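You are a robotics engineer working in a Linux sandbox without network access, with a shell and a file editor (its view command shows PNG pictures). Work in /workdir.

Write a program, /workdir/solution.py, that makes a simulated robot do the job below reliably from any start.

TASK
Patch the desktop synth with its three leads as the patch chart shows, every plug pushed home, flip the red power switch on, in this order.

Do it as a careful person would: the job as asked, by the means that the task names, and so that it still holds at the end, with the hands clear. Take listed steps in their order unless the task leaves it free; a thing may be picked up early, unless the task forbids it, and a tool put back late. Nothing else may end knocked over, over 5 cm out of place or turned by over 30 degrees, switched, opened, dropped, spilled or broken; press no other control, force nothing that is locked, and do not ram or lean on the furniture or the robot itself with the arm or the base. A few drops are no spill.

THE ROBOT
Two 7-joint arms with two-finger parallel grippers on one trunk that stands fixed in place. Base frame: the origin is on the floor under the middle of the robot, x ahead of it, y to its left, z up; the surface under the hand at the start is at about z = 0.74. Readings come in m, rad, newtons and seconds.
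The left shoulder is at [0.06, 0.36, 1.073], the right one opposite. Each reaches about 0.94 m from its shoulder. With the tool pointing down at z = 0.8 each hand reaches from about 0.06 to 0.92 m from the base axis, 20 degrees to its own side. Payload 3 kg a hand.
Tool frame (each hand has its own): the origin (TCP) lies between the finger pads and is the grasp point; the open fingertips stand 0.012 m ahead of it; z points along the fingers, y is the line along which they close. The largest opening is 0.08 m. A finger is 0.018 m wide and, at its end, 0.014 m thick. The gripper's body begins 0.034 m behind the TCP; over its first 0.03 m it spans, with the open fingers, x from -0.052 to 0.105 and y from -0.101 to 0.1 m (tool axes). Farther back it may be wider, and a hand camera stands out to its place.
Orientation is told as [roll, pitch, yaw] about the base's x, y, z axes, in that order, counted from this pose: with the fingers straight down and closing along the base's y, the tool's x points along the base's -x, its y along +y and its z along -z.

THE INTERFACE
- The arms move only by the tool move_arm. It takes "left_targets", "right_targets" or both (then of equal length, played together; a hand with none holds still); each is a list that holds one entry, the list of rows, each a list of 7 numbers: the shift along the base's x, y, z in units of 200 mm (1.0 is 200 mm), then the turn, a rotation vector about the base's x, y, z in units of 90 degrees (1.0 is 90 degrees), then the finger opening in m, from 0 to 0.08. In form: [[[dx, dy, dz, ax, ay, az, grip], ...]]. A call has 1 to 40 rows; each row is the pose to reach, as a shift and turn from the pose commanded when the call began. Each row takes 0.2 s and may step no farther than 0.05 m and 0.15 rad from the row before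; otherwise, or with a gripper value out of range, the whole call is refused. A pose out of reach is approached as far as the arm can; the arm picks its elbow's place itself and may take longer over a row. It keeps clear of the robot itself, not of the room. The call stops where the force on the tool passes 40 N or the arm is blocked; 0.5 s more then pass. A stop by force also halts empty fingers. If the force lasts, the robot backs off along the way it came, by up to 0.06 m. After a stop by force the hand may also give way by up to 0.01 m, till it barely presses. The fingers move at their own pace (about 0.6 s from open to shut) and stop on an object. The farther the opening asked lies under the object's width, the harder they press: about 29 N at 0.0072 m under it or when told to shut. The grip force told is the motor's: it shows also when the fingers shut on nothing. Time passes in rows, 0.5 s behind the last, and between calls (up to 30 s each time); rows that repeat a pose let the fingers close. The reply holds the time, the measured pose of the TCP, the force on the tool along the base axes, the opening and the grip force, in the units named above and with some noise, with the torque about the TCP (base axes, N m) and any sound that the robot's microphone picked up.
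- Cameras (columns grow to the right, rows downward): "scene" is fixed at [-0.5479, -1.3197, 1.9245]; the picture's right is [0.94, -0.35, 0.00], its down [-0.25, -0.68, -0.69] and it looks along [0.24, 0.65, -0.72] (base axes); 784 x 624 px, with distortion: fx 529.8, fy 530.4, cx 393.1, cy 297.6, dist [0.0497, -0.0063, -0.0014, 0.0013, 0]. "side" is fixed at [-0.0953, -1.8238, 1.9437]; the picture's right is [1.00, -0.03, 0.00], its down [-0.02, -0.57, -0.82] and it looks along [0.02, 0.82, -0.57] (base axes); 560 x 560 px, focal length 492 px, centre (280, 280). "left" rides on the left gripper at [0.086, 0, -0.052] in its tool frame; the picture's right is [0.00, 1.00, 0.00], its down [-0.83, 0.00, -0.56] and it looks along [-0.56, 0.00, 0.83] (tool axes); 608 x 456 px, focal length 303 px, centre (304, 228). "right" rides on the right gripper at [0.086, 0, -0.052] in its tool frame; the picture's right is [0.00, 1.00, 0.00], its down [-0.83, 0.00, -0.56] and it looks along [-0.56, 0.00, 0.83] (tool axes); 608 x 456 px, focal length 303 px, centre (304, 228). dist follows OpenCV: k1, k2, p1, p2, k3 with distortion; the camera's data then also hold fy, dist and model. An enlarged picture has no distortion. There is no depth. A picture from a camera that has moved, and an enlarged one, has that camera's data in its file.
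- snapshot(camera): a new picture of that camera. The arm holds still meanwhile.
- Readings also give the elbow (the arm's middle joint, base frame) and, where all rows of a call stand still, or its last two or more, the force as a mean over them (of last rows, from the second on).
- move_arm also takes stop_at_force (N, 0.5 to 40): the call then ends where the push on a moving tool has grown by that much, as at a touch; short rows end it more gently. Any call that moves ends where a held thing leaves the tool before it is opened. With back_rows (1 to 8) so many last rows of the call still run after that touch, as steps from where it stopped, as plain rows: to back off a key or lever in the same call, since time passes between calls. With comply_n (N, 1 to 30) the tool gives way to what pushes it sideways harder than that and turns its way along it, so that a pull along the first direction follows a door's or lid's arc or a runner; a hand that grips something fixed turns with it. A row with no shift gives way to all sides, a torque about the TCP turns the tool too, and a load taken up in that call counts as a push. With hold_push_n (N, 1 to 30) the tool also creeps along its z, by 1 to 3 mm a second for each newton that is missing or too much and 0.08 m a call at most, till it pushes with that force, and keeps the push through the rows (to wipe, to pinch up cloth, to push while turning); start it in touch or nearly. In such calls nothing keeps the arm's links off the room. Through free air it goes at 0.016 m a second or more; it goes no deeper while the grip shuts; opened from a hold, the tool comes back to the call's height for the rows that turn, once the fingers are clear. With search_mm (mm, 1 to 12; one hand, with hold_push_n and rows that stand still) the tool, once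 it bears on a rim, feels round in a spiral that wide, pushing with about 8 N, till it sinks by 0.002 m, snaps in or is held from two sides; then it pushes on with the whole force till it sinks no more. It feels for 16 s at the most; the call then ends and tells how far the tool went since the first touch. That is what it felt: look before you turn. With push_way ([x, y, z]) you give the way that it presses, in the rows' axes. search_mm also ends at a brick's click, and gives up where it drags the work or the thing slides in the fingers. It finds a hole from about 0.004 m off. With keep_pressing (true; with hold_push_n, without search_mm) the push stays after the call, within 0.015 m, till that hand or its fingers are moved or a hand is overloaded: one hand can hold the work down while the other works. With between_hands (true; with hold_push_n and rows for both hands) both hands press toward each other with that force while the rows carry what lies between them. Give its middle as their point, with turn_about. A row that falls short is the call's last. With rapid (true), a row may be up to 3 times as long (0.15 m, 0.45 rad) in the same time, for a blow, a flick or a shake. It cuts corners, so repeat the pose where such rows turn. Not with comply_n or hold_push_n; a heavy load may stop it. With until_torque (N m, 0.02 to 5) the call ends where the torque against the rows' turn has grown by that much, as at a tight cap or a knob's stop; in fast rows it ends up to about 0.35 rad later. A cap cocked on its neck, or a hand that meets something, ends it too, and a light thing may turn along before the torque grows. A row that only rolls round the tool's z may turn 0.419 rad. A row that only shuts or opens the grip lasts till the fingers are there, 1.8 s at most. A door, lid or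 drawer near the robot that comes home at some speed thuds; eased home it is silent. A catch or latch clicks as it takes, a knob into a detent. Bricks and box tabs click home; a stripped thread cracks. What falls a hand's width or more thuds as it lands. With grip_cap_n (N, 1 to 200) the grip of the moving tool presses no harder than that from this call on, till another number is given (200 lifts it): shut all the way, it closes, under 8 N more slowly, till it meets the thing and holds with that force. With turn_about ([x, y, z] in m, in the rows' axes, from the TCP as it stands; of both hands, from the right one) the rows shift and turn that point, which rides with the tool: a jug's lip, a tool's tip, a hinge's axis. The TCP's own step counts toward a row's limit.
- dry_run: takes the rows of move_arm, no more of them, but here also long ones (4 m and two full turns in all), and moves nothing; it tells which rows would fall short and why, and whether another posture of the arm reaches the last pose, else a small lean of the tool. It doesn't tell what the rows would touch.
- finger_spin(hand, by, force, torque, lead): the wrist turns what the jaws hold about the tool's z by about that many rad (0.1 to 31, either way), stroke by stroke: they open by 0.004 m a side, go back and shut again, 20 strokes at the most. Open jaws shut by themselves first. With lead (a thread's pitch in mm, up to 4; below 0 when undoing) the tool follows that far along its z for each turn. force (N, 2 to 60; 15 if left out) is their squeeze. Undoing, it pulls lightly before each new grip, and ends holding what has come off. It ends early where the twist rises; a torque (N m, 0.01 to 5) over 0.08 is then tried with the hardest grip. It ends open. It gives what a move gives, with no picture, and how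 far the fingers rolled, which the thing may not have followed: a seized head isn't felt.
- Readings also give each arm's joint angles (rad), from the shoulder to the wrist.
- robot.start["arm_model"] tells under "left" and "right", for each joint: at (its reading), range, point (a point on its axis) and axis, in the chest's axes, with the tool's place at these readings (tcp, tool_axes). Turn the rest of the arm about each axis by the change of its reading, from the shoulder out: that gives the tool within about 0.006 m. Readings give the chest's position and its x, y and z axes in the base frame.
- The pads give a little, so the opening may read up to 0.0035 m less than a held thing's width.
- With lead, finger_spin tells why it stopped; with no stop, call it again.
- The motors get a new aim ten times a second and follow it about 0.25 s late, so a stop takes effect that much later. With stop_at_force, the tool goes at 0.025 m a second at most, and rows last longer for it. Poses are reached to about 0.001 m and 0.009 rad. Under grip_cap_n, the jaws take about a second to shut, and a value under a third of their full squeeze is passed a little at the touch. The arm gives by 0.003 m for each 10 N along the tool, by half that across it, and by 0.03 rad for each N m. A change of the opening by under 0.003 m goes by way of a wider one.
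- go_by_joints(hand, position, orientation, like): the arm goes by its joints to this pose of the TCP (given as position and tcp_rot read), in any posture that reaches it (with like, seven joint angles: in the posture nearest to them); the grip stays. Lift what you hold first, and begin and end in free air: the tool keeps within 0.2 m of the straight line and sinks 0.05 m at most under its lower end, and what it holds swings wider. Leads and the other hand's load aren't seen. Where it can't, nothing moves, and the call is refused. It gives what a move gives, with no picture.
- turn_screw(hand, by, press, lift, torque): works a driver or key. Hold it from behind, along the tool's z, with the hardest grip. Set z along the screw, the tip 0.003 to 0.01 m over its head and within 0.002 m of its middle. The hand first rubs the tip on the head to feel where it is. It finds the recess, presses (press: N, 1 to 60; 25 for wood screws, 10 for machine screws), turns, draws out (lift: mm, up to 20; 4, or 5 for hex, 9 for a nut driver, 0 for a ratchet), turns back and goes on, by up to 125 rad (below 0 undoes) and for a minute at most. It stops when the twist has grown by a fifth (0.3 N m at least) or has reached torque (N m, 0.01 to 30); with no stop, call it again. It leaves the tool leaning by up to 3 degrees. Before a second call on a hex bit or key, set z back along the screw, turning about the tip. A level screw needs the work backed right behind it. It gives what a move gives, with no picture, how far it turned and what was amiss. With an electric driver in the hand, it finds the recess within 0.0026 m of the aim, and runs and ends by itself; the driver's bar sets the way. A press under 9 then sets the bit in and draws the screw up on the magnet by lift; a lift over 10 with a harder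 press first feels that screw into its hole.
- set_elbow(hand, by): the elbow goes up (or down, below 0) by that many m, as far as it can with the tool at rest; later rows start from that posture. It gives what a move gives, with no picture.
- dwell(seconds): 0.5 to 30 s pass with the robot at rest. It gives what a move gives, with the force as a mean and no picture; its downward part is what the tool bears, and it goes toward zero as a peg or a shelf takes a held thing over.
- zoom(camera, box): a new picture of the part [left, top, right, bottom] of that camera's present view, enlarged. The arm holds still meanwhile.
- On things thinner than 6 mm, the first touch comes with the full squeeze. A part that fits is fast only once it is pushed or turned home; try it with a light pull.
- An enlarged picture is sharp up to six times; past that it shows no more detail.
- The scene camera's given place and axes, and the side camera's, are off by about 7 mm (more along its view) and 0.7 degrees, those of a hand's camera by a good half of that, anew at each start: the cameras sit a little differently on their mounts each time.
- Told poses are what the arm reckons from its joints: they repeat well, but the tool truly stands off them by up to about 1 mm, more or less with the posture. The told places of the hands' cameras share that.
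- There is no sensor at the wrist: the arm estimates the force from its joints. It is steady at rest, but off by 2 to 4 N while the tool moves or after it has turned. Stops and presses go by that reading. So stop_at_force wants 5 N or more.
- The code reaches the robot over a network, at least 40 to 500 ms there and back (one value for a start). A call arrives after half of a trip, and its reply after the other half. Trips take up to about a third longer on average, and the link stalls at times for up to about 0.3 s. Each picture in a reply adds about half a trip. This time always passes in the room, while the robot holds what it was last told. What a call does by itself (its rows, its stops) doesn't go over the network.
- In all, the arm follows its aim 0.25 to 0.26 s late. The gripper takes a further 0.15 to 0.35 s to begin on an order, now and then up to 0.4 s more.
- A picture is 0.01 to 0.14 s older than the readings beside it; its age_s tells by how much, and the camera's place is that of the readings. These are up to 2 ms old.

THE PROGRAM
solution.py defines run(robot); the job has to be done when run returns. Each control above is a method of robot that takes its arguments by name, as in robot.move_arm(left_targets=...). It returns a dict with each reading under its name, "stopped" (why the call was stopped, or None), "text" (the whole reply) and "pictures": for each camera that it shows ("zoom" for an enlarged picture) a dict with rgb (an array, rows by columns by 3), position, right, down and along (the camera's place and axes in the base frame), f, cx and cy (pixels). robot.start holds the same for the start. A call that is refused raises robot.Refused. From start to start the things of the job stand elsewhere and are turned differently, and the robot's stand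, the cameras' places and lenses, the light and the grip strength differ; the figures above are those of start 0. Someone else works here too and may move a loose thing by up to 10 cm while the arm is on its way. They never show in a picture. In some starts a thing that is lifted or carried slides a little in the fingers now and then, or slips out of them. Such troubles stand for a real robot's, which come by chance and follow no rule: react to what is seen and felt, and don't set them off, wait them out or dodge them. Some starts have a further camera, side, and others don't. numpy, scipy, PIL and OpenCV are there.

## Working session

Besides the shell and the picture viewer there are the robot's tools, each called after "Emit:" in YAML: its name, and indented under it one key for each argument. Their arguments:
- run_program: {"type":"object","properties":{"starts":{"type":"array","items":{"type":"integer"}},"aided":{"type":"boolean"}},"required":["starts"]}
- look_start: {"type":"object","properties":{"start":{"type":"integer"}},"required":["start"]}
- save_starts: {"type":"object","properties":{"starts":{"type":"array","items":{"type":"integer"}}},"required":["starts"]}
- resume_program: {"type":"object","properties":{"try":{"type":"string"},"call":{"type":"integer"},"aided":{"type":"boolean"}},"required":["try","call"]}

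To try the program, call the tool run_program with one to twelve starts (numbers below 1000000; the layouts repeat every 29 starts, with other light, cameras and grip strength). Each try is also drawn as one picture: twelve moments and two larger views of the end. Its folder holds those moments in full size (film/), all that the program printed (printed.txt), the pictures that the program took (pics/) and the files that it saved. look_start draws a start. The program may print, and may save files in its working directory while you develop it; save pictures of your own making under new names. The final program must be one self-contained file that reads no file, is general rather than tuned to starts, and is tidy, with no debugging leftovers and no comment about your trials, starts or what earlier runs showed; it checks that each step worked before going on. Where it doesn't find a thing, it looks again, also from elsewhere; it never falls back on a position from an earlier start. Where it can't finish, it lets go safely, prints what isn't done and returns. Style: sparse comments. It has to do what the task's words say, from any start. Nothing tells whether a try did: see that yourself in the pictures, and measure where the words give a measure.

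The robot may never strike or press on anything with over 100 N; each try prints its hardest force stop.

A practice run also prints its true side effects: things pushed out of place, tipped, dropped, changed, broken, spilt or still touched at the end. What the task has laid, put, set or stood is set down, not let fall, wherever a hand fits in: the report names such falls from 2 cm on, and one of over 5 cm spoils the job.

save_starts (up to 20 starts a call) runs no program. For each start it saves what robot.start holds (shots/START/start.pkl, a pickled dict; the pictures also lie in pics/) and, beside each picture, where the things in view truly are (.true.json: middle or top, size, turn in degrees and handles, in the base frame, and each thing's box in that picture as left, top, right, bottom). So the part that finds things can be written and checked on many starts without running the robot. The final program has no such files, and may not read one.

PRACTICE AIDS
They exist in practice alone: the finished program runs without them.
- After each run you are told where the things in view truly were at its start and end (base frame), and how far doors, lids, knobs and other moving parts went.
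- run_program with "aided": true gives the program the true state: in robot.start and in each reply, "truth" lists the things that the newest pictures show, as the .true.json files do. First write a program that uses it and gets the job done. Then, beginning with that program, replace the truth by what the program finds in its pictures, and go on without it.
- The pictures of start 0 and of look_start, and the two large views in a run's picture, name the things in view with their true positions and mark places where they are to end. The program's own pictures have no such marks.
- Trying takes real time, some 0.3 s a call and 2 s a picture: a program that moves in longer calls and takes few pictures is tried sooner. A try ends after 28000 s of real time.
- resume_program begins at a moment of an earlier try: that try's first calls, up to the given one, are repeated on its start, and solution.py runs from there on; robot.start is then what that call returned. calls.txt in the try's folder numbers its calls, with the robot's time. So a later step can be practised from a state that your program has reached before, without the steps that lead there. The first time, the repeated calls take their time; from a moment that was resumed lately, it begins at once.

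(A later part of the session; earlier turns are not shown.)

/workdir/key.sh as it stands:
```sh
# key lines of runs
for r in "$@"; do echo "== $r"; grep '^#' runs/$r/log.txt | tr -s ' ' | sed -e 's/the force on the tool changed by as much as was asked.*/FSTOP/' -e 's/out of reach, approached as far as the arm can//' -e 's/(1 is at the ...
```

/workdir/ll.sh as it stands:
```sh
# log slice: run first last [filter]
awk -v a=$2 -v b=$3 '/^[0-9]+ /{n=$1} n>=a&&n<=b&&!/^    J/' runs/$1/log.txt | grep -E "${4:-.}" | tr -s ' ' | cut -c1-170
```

View /workdir/v/a.png

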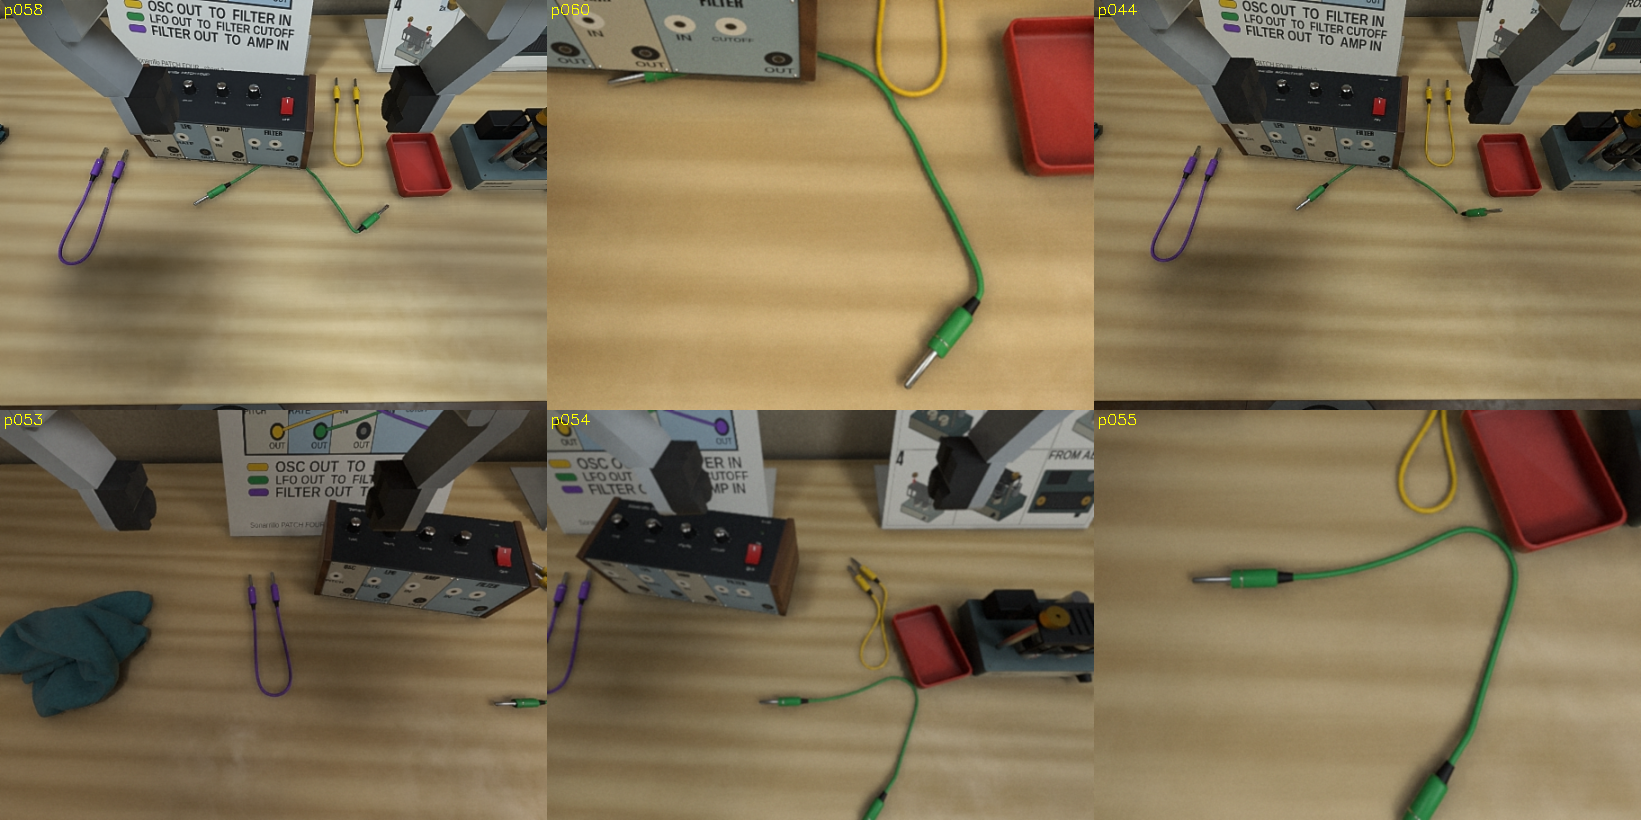

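```bash
cd /workdir && for r in 032_start438 032_start496 031_start409 023_start322 032_start444; do echo == $r; n=$(grep -m1 'enter .* FILTER OUT -> True' runs/$r/log.txt | awk '{print $2}'); sh ll.sh $r $((n-3)) $((n+9)) 'push<insert [lr]|enter<insert [lr]|fit_held|heard|leave' | sed -e 's/the force on.*//' | cut -c1-120; done
```

```text
== 032_start438
# 170 t478 fit_held_plug purple -> P[-64, -125, 55]0/5 1.1954473
171 t482 enter<insert l [652. -77.8 786.9] [ -0.1 -25.5 -4.6] F [0.1, -1.0, -1.1] w12.6
172 t486 enter<insert l [672.7 -78.8 786.7] [ 0. -25.5 -4.9] F [-4.3, 3.3, 2.5] w12.6
174 t489 push<insert l [683.7 -81.5 786.4] [ -0.1 -25.3 -5.1] F [-7.1, 1.7, -0.1] w12.6
175 t491 push<insert l [691.2 -84.7 786.3] [ -0.2 -25.2 -5.2] F [-7.6, -3.5, -0.2] w12.6
176 t492 push<insert l [693. -85.5 786. ] [ -0.3 -25.2 -5.2] F [-9.1, -4.1, 0.5] w12.6
177 t494 push<insert l [695.6 -86.5 785.7] [ -0.3 -25.2 -5.1] F [-8.3, -4.7, 0.3] w12.6
178 t495 leave<push l [695.7 -86.9 785.8] [ -0.4 -25.1 -4.7] F [-1.1, -0.4, 0.4] w12.6
179 t496 leave<push l [696.5 -85.8 785.7] [ -0.4 -25.1 -5.1] F [1.7, -0.7, -0.5] w20.7
180 t499 leave<push l [682.3 -85.1 825.7] [ -0.4 -25.2 -5.1] F [0.4, 0.8, -1.5] w20.7
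181 t505 withdraw<leave l [682.3 -85.3 959.8] [ -0.4 -25.1 -5.1] F [-0.3, -0.3, 1.1] w20.7
== 032_start496
# 196 t519 fit_held_plug purple -> P[-67, -125, 53]1/1 1.2028439
197 t522 enter<insert l [655. -72.7 787.4] [ 0.2 -29.6 -6.8] F [0.2, -0.6, 0.0] w13.0
198 t526 enter<insert l [674.3 -74.8 786.4] [ 0.2 -29.5 -6.9] F [-3.5, -0.4, -0.4] w13.0
200 t529 push<insert l [685.1 -77.1 786.7] [ 0.2 -29.4 -6.8] F [-8.4, 0.5, 1.9] w13.0
201 t531 push<insert l [692.2 -80.4 786.1] [ 0. -29.2 -7. ] F [-7.0, -5.9, -1.5] w12.8
202 t532 push<insert l [693. -80.6 785.1] [ 0.1 -29.2 -6.8] F [-11.0, -5.1, -2.0] w12.8
203 t534 push<insert l [695.7 -81.4 785.4] [ 0. -29.2 -6.5] F [-13.4, -5.2, -1.2] w12.6
204 t534 leave<push l [695.7 -81.6 785.3] [ -0.1 -29.3 -6. ] F [2.1, -5.6, -0.8] w12.6
205 t537 leave<push l [695.8 -81.9 785.2] [ -0.1 -29.4 -5.6] F [0.3, -1.2, 0.9] w20.6
206 t539 leave<push l [681.5 -79.5 825.1] [ -0.1 -29.4 -6.1] F [0.2, 0.0, 0.1] w20.6
207 t546 withdraw<leave l [681.3 -79.3 959.5] [ -0.1 -29.4 -6.1] F [-0.5, -0.1, -1.4] w20.6
== 031_start409
# 200 t493 fit_held_plug purple -> P[-72, -124, 67]-0/2 1.2424206
201 t496 enter<insert r [655.5 -78. 769.5] [ -0.1 -27.8 -4.7] F [-0.6, -1.9, -0.1] w13.0
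202 t500 enter<insert r [675.9 -78.9 769.9] [ -0.1 -27.8 -4.4] F [-3.6, -1.0, -0.2] w13.0
204 t502 push<insert r [685.8 -79.1 769.6] [ -0.1 -27.8 -4.5] F [0.3, -0.8, 1.1] w13.0
205 t504 push<insert r [685.4 -78.6 769.7] [ -0.1 -27.8 -4. ] F [1.2, -1.1, 0.9] w18.0
206 t505 push<insert r [685.4 -78.9 769.8] [ -0.1 -27.8 -4.2] F [0.7, -2.3, 0.8] w13.0
207 t506 push<insert r [685.4 -79. 769.7] [ -0.1 -27.8 -4.3] F [-1.1, -0.5, 0.4] w13.0
208 t507 push<insert r [685.3 -78.1 769.7] [ -0.1 -27.8 -4.3] F [-0.1, -0.4, -0.1] w18.0
209 t508 push<insert r [685.1 -78.9 769.5] [ 0. -27.8 -4.5] F [-1.1, -1.6, -0.1] w13.0
210 t511 push<insert r [694.6 -79.7 769.7] [ 0.4 -27.5 -4.9] F [-12.9, -2.1, 0.5] w13.0
# 210 push<insert !! ['heard: snap']
211 t511 leave<push r [694.6 -79.8 769.7] [ 0.4 -27.5 -4.9] F [-2.2, -0.5, -1.1] w13.0
212 t513 leave<push r [694.7 -79.4 769.9] [ 0.4 -27.5 -4.9] F [-1.9, 0.6, -1.1] w20.9
== 023_start322
# 167 t455 fit_held_plug purple -> P[-69, -124, 53]0/0 1.2280402
168 t459 enter<insert l [653.6 -76.9 783.2] [ 0.1 -30. -4.3] F [-0.2, 0.1, -1.1] w12.6
169 t463 enter<insert l [673.8 -79.4 783.7] [ 0.1 -29.4 -4.3] F [-4.5, -0.7, 0.9] w12.6
171 t466 push<insert l [683.7 -80.1 784. ] [ 0.1 -29.4 -4.2] F [3.7, -2.3, -1.7] w12.6
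172 t468 push<insert l [683.7 -80.2 784.1] [ 0.2 -29.4 -4.1] F [0.2, -1.9, -1.4] w17.6
173 t469 push<insert l [683.7 -80.2 784.1] [ 0.2 -29.4 -4.1] F [0.0, -1.8, -1.5] w12.6
174 t471 push<insert l [683.9 -80. 783.7] [ -0.1 -29.7 -4.2] F [-8.4, 2.5, 1.6] w12.6
175 t472 push<insert l [692.1 -80.8 783.6] [ -0.2 -29.6 -4.3] F [-9.9, 3.1, 1.9] w12.6
# 175 push<insert !! ['heard: snap']
176 t474 leave<push l [692.1 -80.7 783.4] [ -0.2 -29.7 -4.3] F [1.8, 0.5, 0.6] w12.6
177 t475 leave<push l [690.9 -80.7 783.7] [ -0.2 -29.8 -4.3] F [0.3, 1.3, 0.0] w20.5
178 t478 leave<push l [676.8 -79.3 823.6] [ -0.2 -29.8 -4.3] F [1.0, 0.8, 1.0] w20.5
179 t484 withdraw<leave l [676.7 -79.5 959.2] [ -0.2 -29.7 -4.3] F [-0.5, -0.6, 0.1] w20.5
== 032_start444
# 177 t460 fit_held_plug purple -> P[-66, -124, 56]0/1 1.2702365
178 t463 enter<insert l [ 611.9 -118.4 781.2] [ 0.1 -29.3 -10.1] F [-0.4, -2.0, 1.1] w12.6
179 t467 enter<insert l [ 631.5 -122.9 781.5] [ 0.8 -29.8 -10. ] F [-2.2, 0.9, 1.5] w12.6
181 t469 push<insert l [ 638.8 -124.2 781.2] [ 1. -29.2 -10.1] F [-0.2, -1.1, 0.9] w12.6
182 t470 push<insert l [ 638.8 -123.9 780.9] [ 0.4 -29.4 -9.9] F [0.1, -0.5, 0.5] w17.6
183 t472 push<insert l [ 638.8 -123.7 781. ] [ 0.4 -29.4 -9.8] F [0.2, -0.3, 0.3] w13.0
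184 t473 push<insert l [ 640.8 -124.4 781. ] [ 0.2 -29.5 -9.8] F [0.1, 0.0, 0.2] w13.0
185 t474 push<insert l [ 640.6 -123.5 781. ] [ 0.2 -29.5 -9.8] F [-0.7, -0.2, -0.2] w17.6
186 t476 push<insert l [ 640.5 -123.8 781.1] [ 0.2 -29.5 -9.8] F [-1.3, -1.2, -0.1] w13.0
187 t478 push<insert l [ 649.1 -126.1 780.8] [ 0.5 -29.5 -9.9] F [-11.0, 1.9, 1.5] w13.0
188 t479 push<insert l [ 651.3 -126.6 781. ] [ 0.5 -29.5 -9.9] F [-12.6, 3.2, 3.1] w13.0
# 188 push<insert !! ['heard: snap']
189 t480 leave<push l [ 651.3 -126.5 781. ] [ 0.4 -29.6 -9.9] F [-0.1, -0.5, 0.8] w13.0
```

```bash
cd /workdir && sh key.sh 032_start78 | grep -E 'inspect|best_grasp|place|landing' | cut -c1-130 | head -40; grep -E 'snapshot right survey' runs/032_start78/log.txt | awk '{printf $1" "}'; echo;  sh key.sh 032_start473 | grep -E 'inspect|best_grasp -> G|place|landing' | cut -c1-130 | head -50; grep -E 'snapshot left survey' runs/032_start473/log.txt | awk '{printf $1" "}'
```

```text
24 t45 inspect green -> green ['P[-108, -12, 7]128/-0', 'P[-75, 14, 7]128/-0'] cable14
24 t45 best_grasp -> G(right P[-108, -12, 7]128/-0 skew0 lean6 op17 c0.3)
38 t92 resting_place green -> [-120, -210, 15]0
59 t134 inspect green -> green ['P[-67, 5, 7]132/0', 'P[-121, -205, 7]96/-0'] cable15
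59 t134 best_grasp -> G(right P[-121, -205, 7]96/-0 skew0 lean6 op28 c0.1)
91 t228 inspect green -> green ['P[-109, -65, 8]81/-0', 'P[-264, -297, 9]96/-0'] cable21
91 t228 best_grasp -> G(right P[-264, -297, 9]96/-0 skew0 lean30 op28 c1.2)
131 t334 inspect yellow -> yellow ['P[195, -210, 9]1/1', 'P[196, -252, 9]2/1'] cable22
131 t334 best_grasp -> None
131 t334 best_grasp -> G(right P[196, -252, 9]2/1 skew0 lean6 op28 c0.4)
131 t334 open_place OSC OUT -> 0.3027 [-76, -260, 16]42
131 t334 best_grasp -> G(right P[196, -252, 9]2/1 skew0 lean6 op28 c0.2)
131 t334 open_place OSC OUT -> 0.3027 [-76, -260, 16]42
153 t391 inspect yellow -> yellow ['P[182, -249, 9]4/2', 'P[177, -212, 8]0/1'] cable20
153 t391 best_grasp -> None
153 t391 best_grasp -> G(right R[68, -263, 4]6/-0 skew0 lean6 op20 c0.9)
153 t391 open_place OSC OUT -> 0.3868 [-243, -227, 15]6
153 t391 best_grasp -> G(right R[68, -263, 4]6/-0 skew0 lean6 op20 c1.0)
153 t391 open_place OSC OUT -> 0.3868 [-243, -227, 15]6
174 t456 inspect yellow -> yellow ['P[-130, -243, 9]-11/0', 'P[-133, -225, 9]-17/0'] cable14
174 t456 best_grasp -> None
174 t456 best_grasp -> G(left R[-194, -206, 4]162/-0 skew180 lean6 op20 c0.9)
174 t456 open_place OSC OUT -> 0.0825 [-179, -95, 15]-18
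174 t456 best_grasp -> G(left R[-194, -206, 4]162/-0 skew180 lean6 op20 c0.8)
174 t456 open_place OSC OUT -> 0.0825 [-179, -95, 15]-18
194 t511 inspect yellow -> yellow ['P[-151, -208, 9]-45/0', 'P[-116, -109, 8]-13/0'] cable18
234 t624 inspect purple -> purple ['P[-39, 199, 6]-1/0', 'P[-38, 241, 6]-1/0'] cable22
277 t757 inspect purple -> purple ['P[-172, -279, 9]-80/0'] cable23
278 t757 inspect yellow -> yellow ['P[-149, -65, 8]-78/0'] cable22
278 t757 best_grasp -> G(right P[-149, -65, 8]-78/0 skew180 lean6 op28 c0.1)
278 t757 resting_place yellow -> [-140, 215, 14]155
301 t825 inspect purple -> purple ['P[-155, -229, 8]-75/0'] cable20
302 t825 inspect yellow -> yellow ['P[-168, 52, 7]-36/0'] cable22
302 t825 best_grasp -> G(left P[-168, 52, 7]-36/0 skew0 lean6 op28 c0.2)
302 t825 resting_place yellow -> [-120, 215, 14]28
322 t882 inspect green -> green ['P[-6, 33, 7]96/-0'] cable17
322 t882 best_grasp -> None
322 t882 best_grasp -> None
322 t882 best_grasp -> None
326 t887 inspect purple -> purple ['P[-156, -228, 6]-76/0'] cable20
3 23 58 90 130 152 173 193 233 276 300 321 325 331 335 339 343 347 351 
24 t38 inspect green -> green ['P[-62, -55, 6]127/-0', 'P[-96, -80, 6]126/0'] cable19
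24 t38 best_grasp -> G(right P[-96, -80, 6]126/0 skew0 lean6 op17 c0.2)
55 t125 inspect green -> green ['P[-144, -200, 7]103/-0', 'P[-258, -333, 7]143/-0'] cable22
55 t125 best_grasp -> G(right P[-258, -333, 7]143/-0 skew0 lean30 op28 c0.5)
95 t219 inspect yellow -> yellow ['P[84, -270, 7]47/0', 'P[111, -287, 7]51/0'] cable22
95 t219 best_grasp -> G(right R[88, -315, 3]33/-0 skew0 lean6 op20 c0.6)
95 t219 open_place OSC OUT -> None
95 t219 resting_place yellow -> [-160, -270, 14]33
95 t219 best_grasp -> G(right R[88, -315, 3]33/-0 skew0 lean6 op20 c0.5)
95 t219 open_place OSC OUT -> None
95 t219 resting_place yellow -> [-160, -270, 14]33
116 t271 inspect yellow -> yellow ['P[-130, -234, 7]47/-0', 'P[-146, -260, 7]14/0'] cable11
116 t271 best_grasp -> G(right P[-130, -234, 7]47/-0 skew0 lean6 op17 c0.2)
116 t271 open_place OSC OUT -> 0.0657 [-151, -197, 14]27
116 t271 best_grasp -> G(right P[-130, -234, 7]47/-0 skew0 lean6 op17 c0.4)
116 t271 open_place OSC OUT -> 0.0657 [-151, -197, 14]27
136 t317 inspect yellow -> yellow ['P[-176, -209, 7]30/-0', 'P[-203, -234, 7]4/0'] cable6
136 t317 best_grasp -> G(right P[-176, -209, 7]30/-0 skew0 lean6 op17 c0.2)
136 t317 open_place OSC OUT -> 0.0447 [-191, -180, 14]30
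136 t317 best_grasp -> G(left P[-203, -234, 7]4/0 skew0 lean30 op28 c0.4)
136 t317 open_place OSC OUT -> 0.0400 [-205, -289, 16]4
156 t363 inspect yellow -> yellow ['P[-217, -193, 7]30/-0', 'P[-237, -214, 7]-1/0'] cable2
156 t363 best_grasp -> G(left P[-237, -214, 7]-1/0 skew10 lean30 op32 c1.6)
196 t467 inspect purple -> purple ['P[-21, 263, 7]16/0', 'P[-9, 222, 7]17/0'] cable21
239 t580 inspect purple -> purple ['P[-147, -273, 7]-70/0'] cable22
240 t580 inspect yellow -> yellow ['P[-113, -22, 7]-30/0'] cable22
240 t580 best_grasp -> G(left P[-113, -22, 7]-30/0 skew0 lean6 op28 c0.2)
240 t580 resting_place yellow -> [-120, 215, 14]28
261 t632 inspect purple -> purple ['P[-142, -226, 7]-76/0'] cable20
262 t632 inspect yellow -> yellow ['P[-106, 190, 7]20/9'] cable22
263 t632 inspect green -> green ['P[-283, 236, 7]153/0'] cable21
263 t632 best_grasp -> G(right P[-283, 236, 7]153/0 skew0 lean30 op28 c0.4)
302 t722 inspect yellow -> yellow ['P[-119, 30, 7]52/-0'] cable24
302 t722 best_grasp -> G(right P[-119, 30, 7]52/-0 skew0 lean6 op28 c0.1)
302 t722 resting_place yellow -> [-120, 185, 14]21
325 t777 inspect yellow -> yellow ['P[-110, 48, 7]42/-0'] cable22
325 t777 best_grasp -> G(right P[-110, 48, 7]42/-0 skew0 lean30 op17 c0.4)
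325 t777 resting_place yellow -> [-120, 215, 16]28
351 t843 inspect purple -> purple ['P[-141, -226, 7]-76/0'] cable20
351 t843 best_grasp -> G(left P[-141, -226, 7]-76/0 skew0 lean18 op28 c0.3)
388 t918 inspect yellow -> yellow ['P[-100, 63, 7]60/-0'] cable23
388 t918 best_grasp -> G(right P[-100, 63, 7]60/-0 skew-20 lean30 op36 c2.2)
388 t918 best_grasp -> G(right R[-120, 27, 2]39/0 skew0 lean30 op20 c2.7)
388 t918 resting_place yellow -> [-160, 215, 15]39
408 t974 inspect yellow -> yellow ['P[-115, 130, 6]-22/-5'] cable18
425 t1016 inspect yellow -> yellow ['P[-114, 121, 7]-18/0'] cable13
441 t1053 inspect yellow -> yellow ['P[-115, 123, 7]-22/-6'] cable18
466 t1110 resting_place yellow -> [-120, 215, 16]28
2 22 53 93 114 134 154 194 237 259 300 323 349 386 406 423 439 
```

```bash
cd /workdir && ls && wc -l dev/*.py && cat mk.sh && cat dev/hook.py dev/stop.py
```

```text
__pycache__
cg.py
dev
dg.py
ed.py
jl.sh
k2.sh
key.sh
ll.sh
mk.sh
mont.py
pics
runs
sh.py
shots
solution.py
start0
tr.py
v
   866 dev/act.py
   603 dev/act_008.py
   661 dev/act_009.py
   741 dev/act_012.py
   770 dev/act_013.py
   773 dev/act_015.py
   793 dev/act_018.py
   837 dev/act_022.py
   855 dev/act_027.py
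    52 dev/base0.py
    22 dev/e1.py
    28 dev/e2.py
    16 dev/e3.py
    24 dev/e4.py
    61 dev/e5.py
    18 dev/e6.py
    28 dev/f1.py
     6 dev/f2.py
    13 dev/fault.py
  1773 dev/final_a.py
    17 dev/h1.py
    67 dev/hook.py
    26 dev/j1.py
    26 dev/j2.py
    27 dev/j3.py
    24 dev/j4.py
    16 dev/j5.py
     8 dev/j6.py
    31 dev/k1.py
    32 dev/k2.py
    21 dev/k3.py
    26 dev/k4.py
    20 dev/lib.py
    28 dev/m1.py
    48 dev/m2.py
    23 dev/m3.py
     2 dev/r.py
    18 dev/resume.py
   254 dev/rig.py
    99 dev/room.py
   570 dev/see.py
   459 dev/see_v1.py
    21 dev/stop.py
    25 dev/t1.py
    34 dev/t2.py
    23 dev/t3.py
    13 dev/t4.py
    15 dev/t5.py
    12 dev/t6.py
    18 dev/t7.py
    10 dev/t8.py
    16 dev/t9.py
    25 dev/x1.py
 10994 total
cd /workdir; cat dev/see.py dev/rig.py dev/room.py dev/act.py $@ > solution.py; python -m py_compile solution.py


# ---- development hooks
import pickle as _pk, sys as _sys, traceback as _tb
np.set_printoptions(precision=1,suppress=True,linewidth=220)
_log=open('log.txt','w',buffering=1)
def log(*a): print(*a,file=_log)
def _who():
    f=_sys._getframe(2); out=[]
    while f and len(out)<2:
        if f.f_code.co_name not in('move','move_together','call','look','look_closely','run','_run','<module>','main','set_grip','check_haul','ease','lower','w','<listcomp>','attempt','work','_run_code','_run_module_as_main'): out.append(f.f_code.co_name)
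        f=f.f_back
    return '<'.join(out)
class _Spy:
    def __init__(s,r): s._r=r; s.start=r.start; s.Refused=r.Refused; s.n=0; s.last=r.start; s.truth=r.start.get('truth'); s.seen={}; s.job=None
    def __getattr__(s,name):
        def call(**kw):
            s.n+=1
            try: r=getattr(s._r,name)(**kw)
            except Exception as e: log('#',s.n,name,'REFUSED',e); raise
            s.truth=r.get('truth')
            if name in('snapshot','zoom'):
                P=list(r['pictures'].values())[0]; h=kw['camera']; J=s.job
                _pk.dump(dict(pic=P,hand=h,mount=J.arms.mount.get(h),synth=J.synth and (J.synth.p,J.synth.R),plugged=dict(J.plugged),who=_who(),reply={'truth':s.truth},last={k:v for k,v in s.last.items() if k not in('pictures','truth')}),open(f'p{s.n:03d}.pkl','wb'))
                log(s.n,name,h,_who())
            elif 't' in r:
                s.last=r
                for h in [h for h in SIDE if h+'_targets' in kw or kw.get('hand')==h] or SIDE:
                    log(s.n,'t%.0f'%r['t'],_who(),h[0],np.array(r[h+'_position'])*1000,np.degrees(r[h+'_tcp_rot']),'F',r[h+'_ft_force'],'w%.1f'%(r[h+'_width']*1000))
                    log('    J',r[h+'_joint angles'])
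                ex=[l[:150] for l in r['text'].split('\n') if not l.startswith(('left_','right_','chest','t:','left joints allow','right joints allow','head pan','stops so far','hardest press'))]
                if ex: log('#',s.n,_who(),'!!',ex)
            else: log(s.n,name,r['text'])
            for k in [c+' synth plug' for c in COLOURS]+['desktop synth','red power switch']:
                v=[(t['centre'],(t.get('yaw',-90)+270)%360-180,t.get('tilt',90)-90) for t in s.truth or [] if t['name']==k]
                if v and not all(x in s.seen.get(k,[]) for x in v): log('    T',k[:7],v); s.seen[k]=v
            return r
        return call
def _f(x):
    if isinstance(x,Grasp): return 'G(%s %s skew%.0f lean%.0f op%.0f c%.1f)'%(x.hand,_f(x.rod),np.degrees(x.skew),np.degrees(x.lean),x.opening*1000,x.cost)
    S=SPY.job.synth
    if isinstance(x,Rod): a=x.axis@S.R; return '%s%s%.0f/%.0f'%(type(x).__name__[0],(S.to_local(x.centre)*1000).round().astype(int).tolist(),np.degrees(heading(a)),np.degrees(np.arcsin(a[2])))
    if isinstance(x,Lead): return '%s %s cable%d'%(x.colour,[_f(p) for p in x.plugs],len(x.cable))
    if isinstance(x,Pose): return '%s%.0f'%((S.to_local(x.p)*1000).round().astype(int).tolist(),np.degrees(yaw_of(x)-heading(S.R[:,0])))
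    if isinstance(x,float): return '%.4f'%x
    if isinstance(x,(tuple,list)): return ' '.join(map(_f,x))
    return str(x)
def _wrap(o,n):
    g=getattr(o,n) if o else globals()[n]
    def w(*a,**k):
        r=g(*a,**k)
        if not r and n in('pinch','stray_lead','way_out'): return r
        log('#',SPY.n,'t%.0f'%SPY.last['t'],n,*[x for x in a if isinstance(x,str)],'->',_f(r)); return r
    setattr(o,n,w) if o else globals().__setitem__(n,w)
for _n in ('inspect','best_grasp','open_place','resting_place','landing','enter','pinch','stray_lead','way_out'): _wrap(Job,_n)
for _n in ('fit_held_plug','standing_out'): _wrap(None,_n)
def _si(self,m): Exception.__init__(self,m); log('#',SPY.n,'SETBACK',m,_who())
Setback.__init__=_si
_init=Job.__init__
def _i(self,robot): _init(self,robot); robot.job=self
Job.__init__=_i
_run=run
def run(robot):
    global SPY
    SPY=_Spy(robot)
    try: _run(SPY)
    except Exception: log('#',_tb.format_exc()); raise


_b=Job.bring
def _stop(self,grasp,jack,lead):
    raise Tangle('end')
Job.bring=Job.fetch=_stop
_e=Arms.ease
def _ease(self,hand,*w,**k):
    fr=_sys._getframe(1)
    if fr.f_code.co_name=='free' and w[0] is fr.f_locals['goal']:
        P=self.robot.start['pictures']['scene']; d=SPY.job.synth.to_base([0,0,0.1])-P['position']
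        u,v=np.array([d@P['right'],d@P['down']])/(d@P['along'])*P['f']+[P['cx'],P['cy']]
        self.robot.zoom(camera='scene',box=[int(u-90),int(v-70),int(u+90),int(v+70)])
        self.look(OTHER[hand]); self.look(hand)
    return _e(self,hand,*w,**k)
Arms.ease=_ease
_fr=Job.free
def _free(self,*a):
    if self.tilts>1: raise Tangle('end2')
    _fr(self,*a)
Job.free=_free
```

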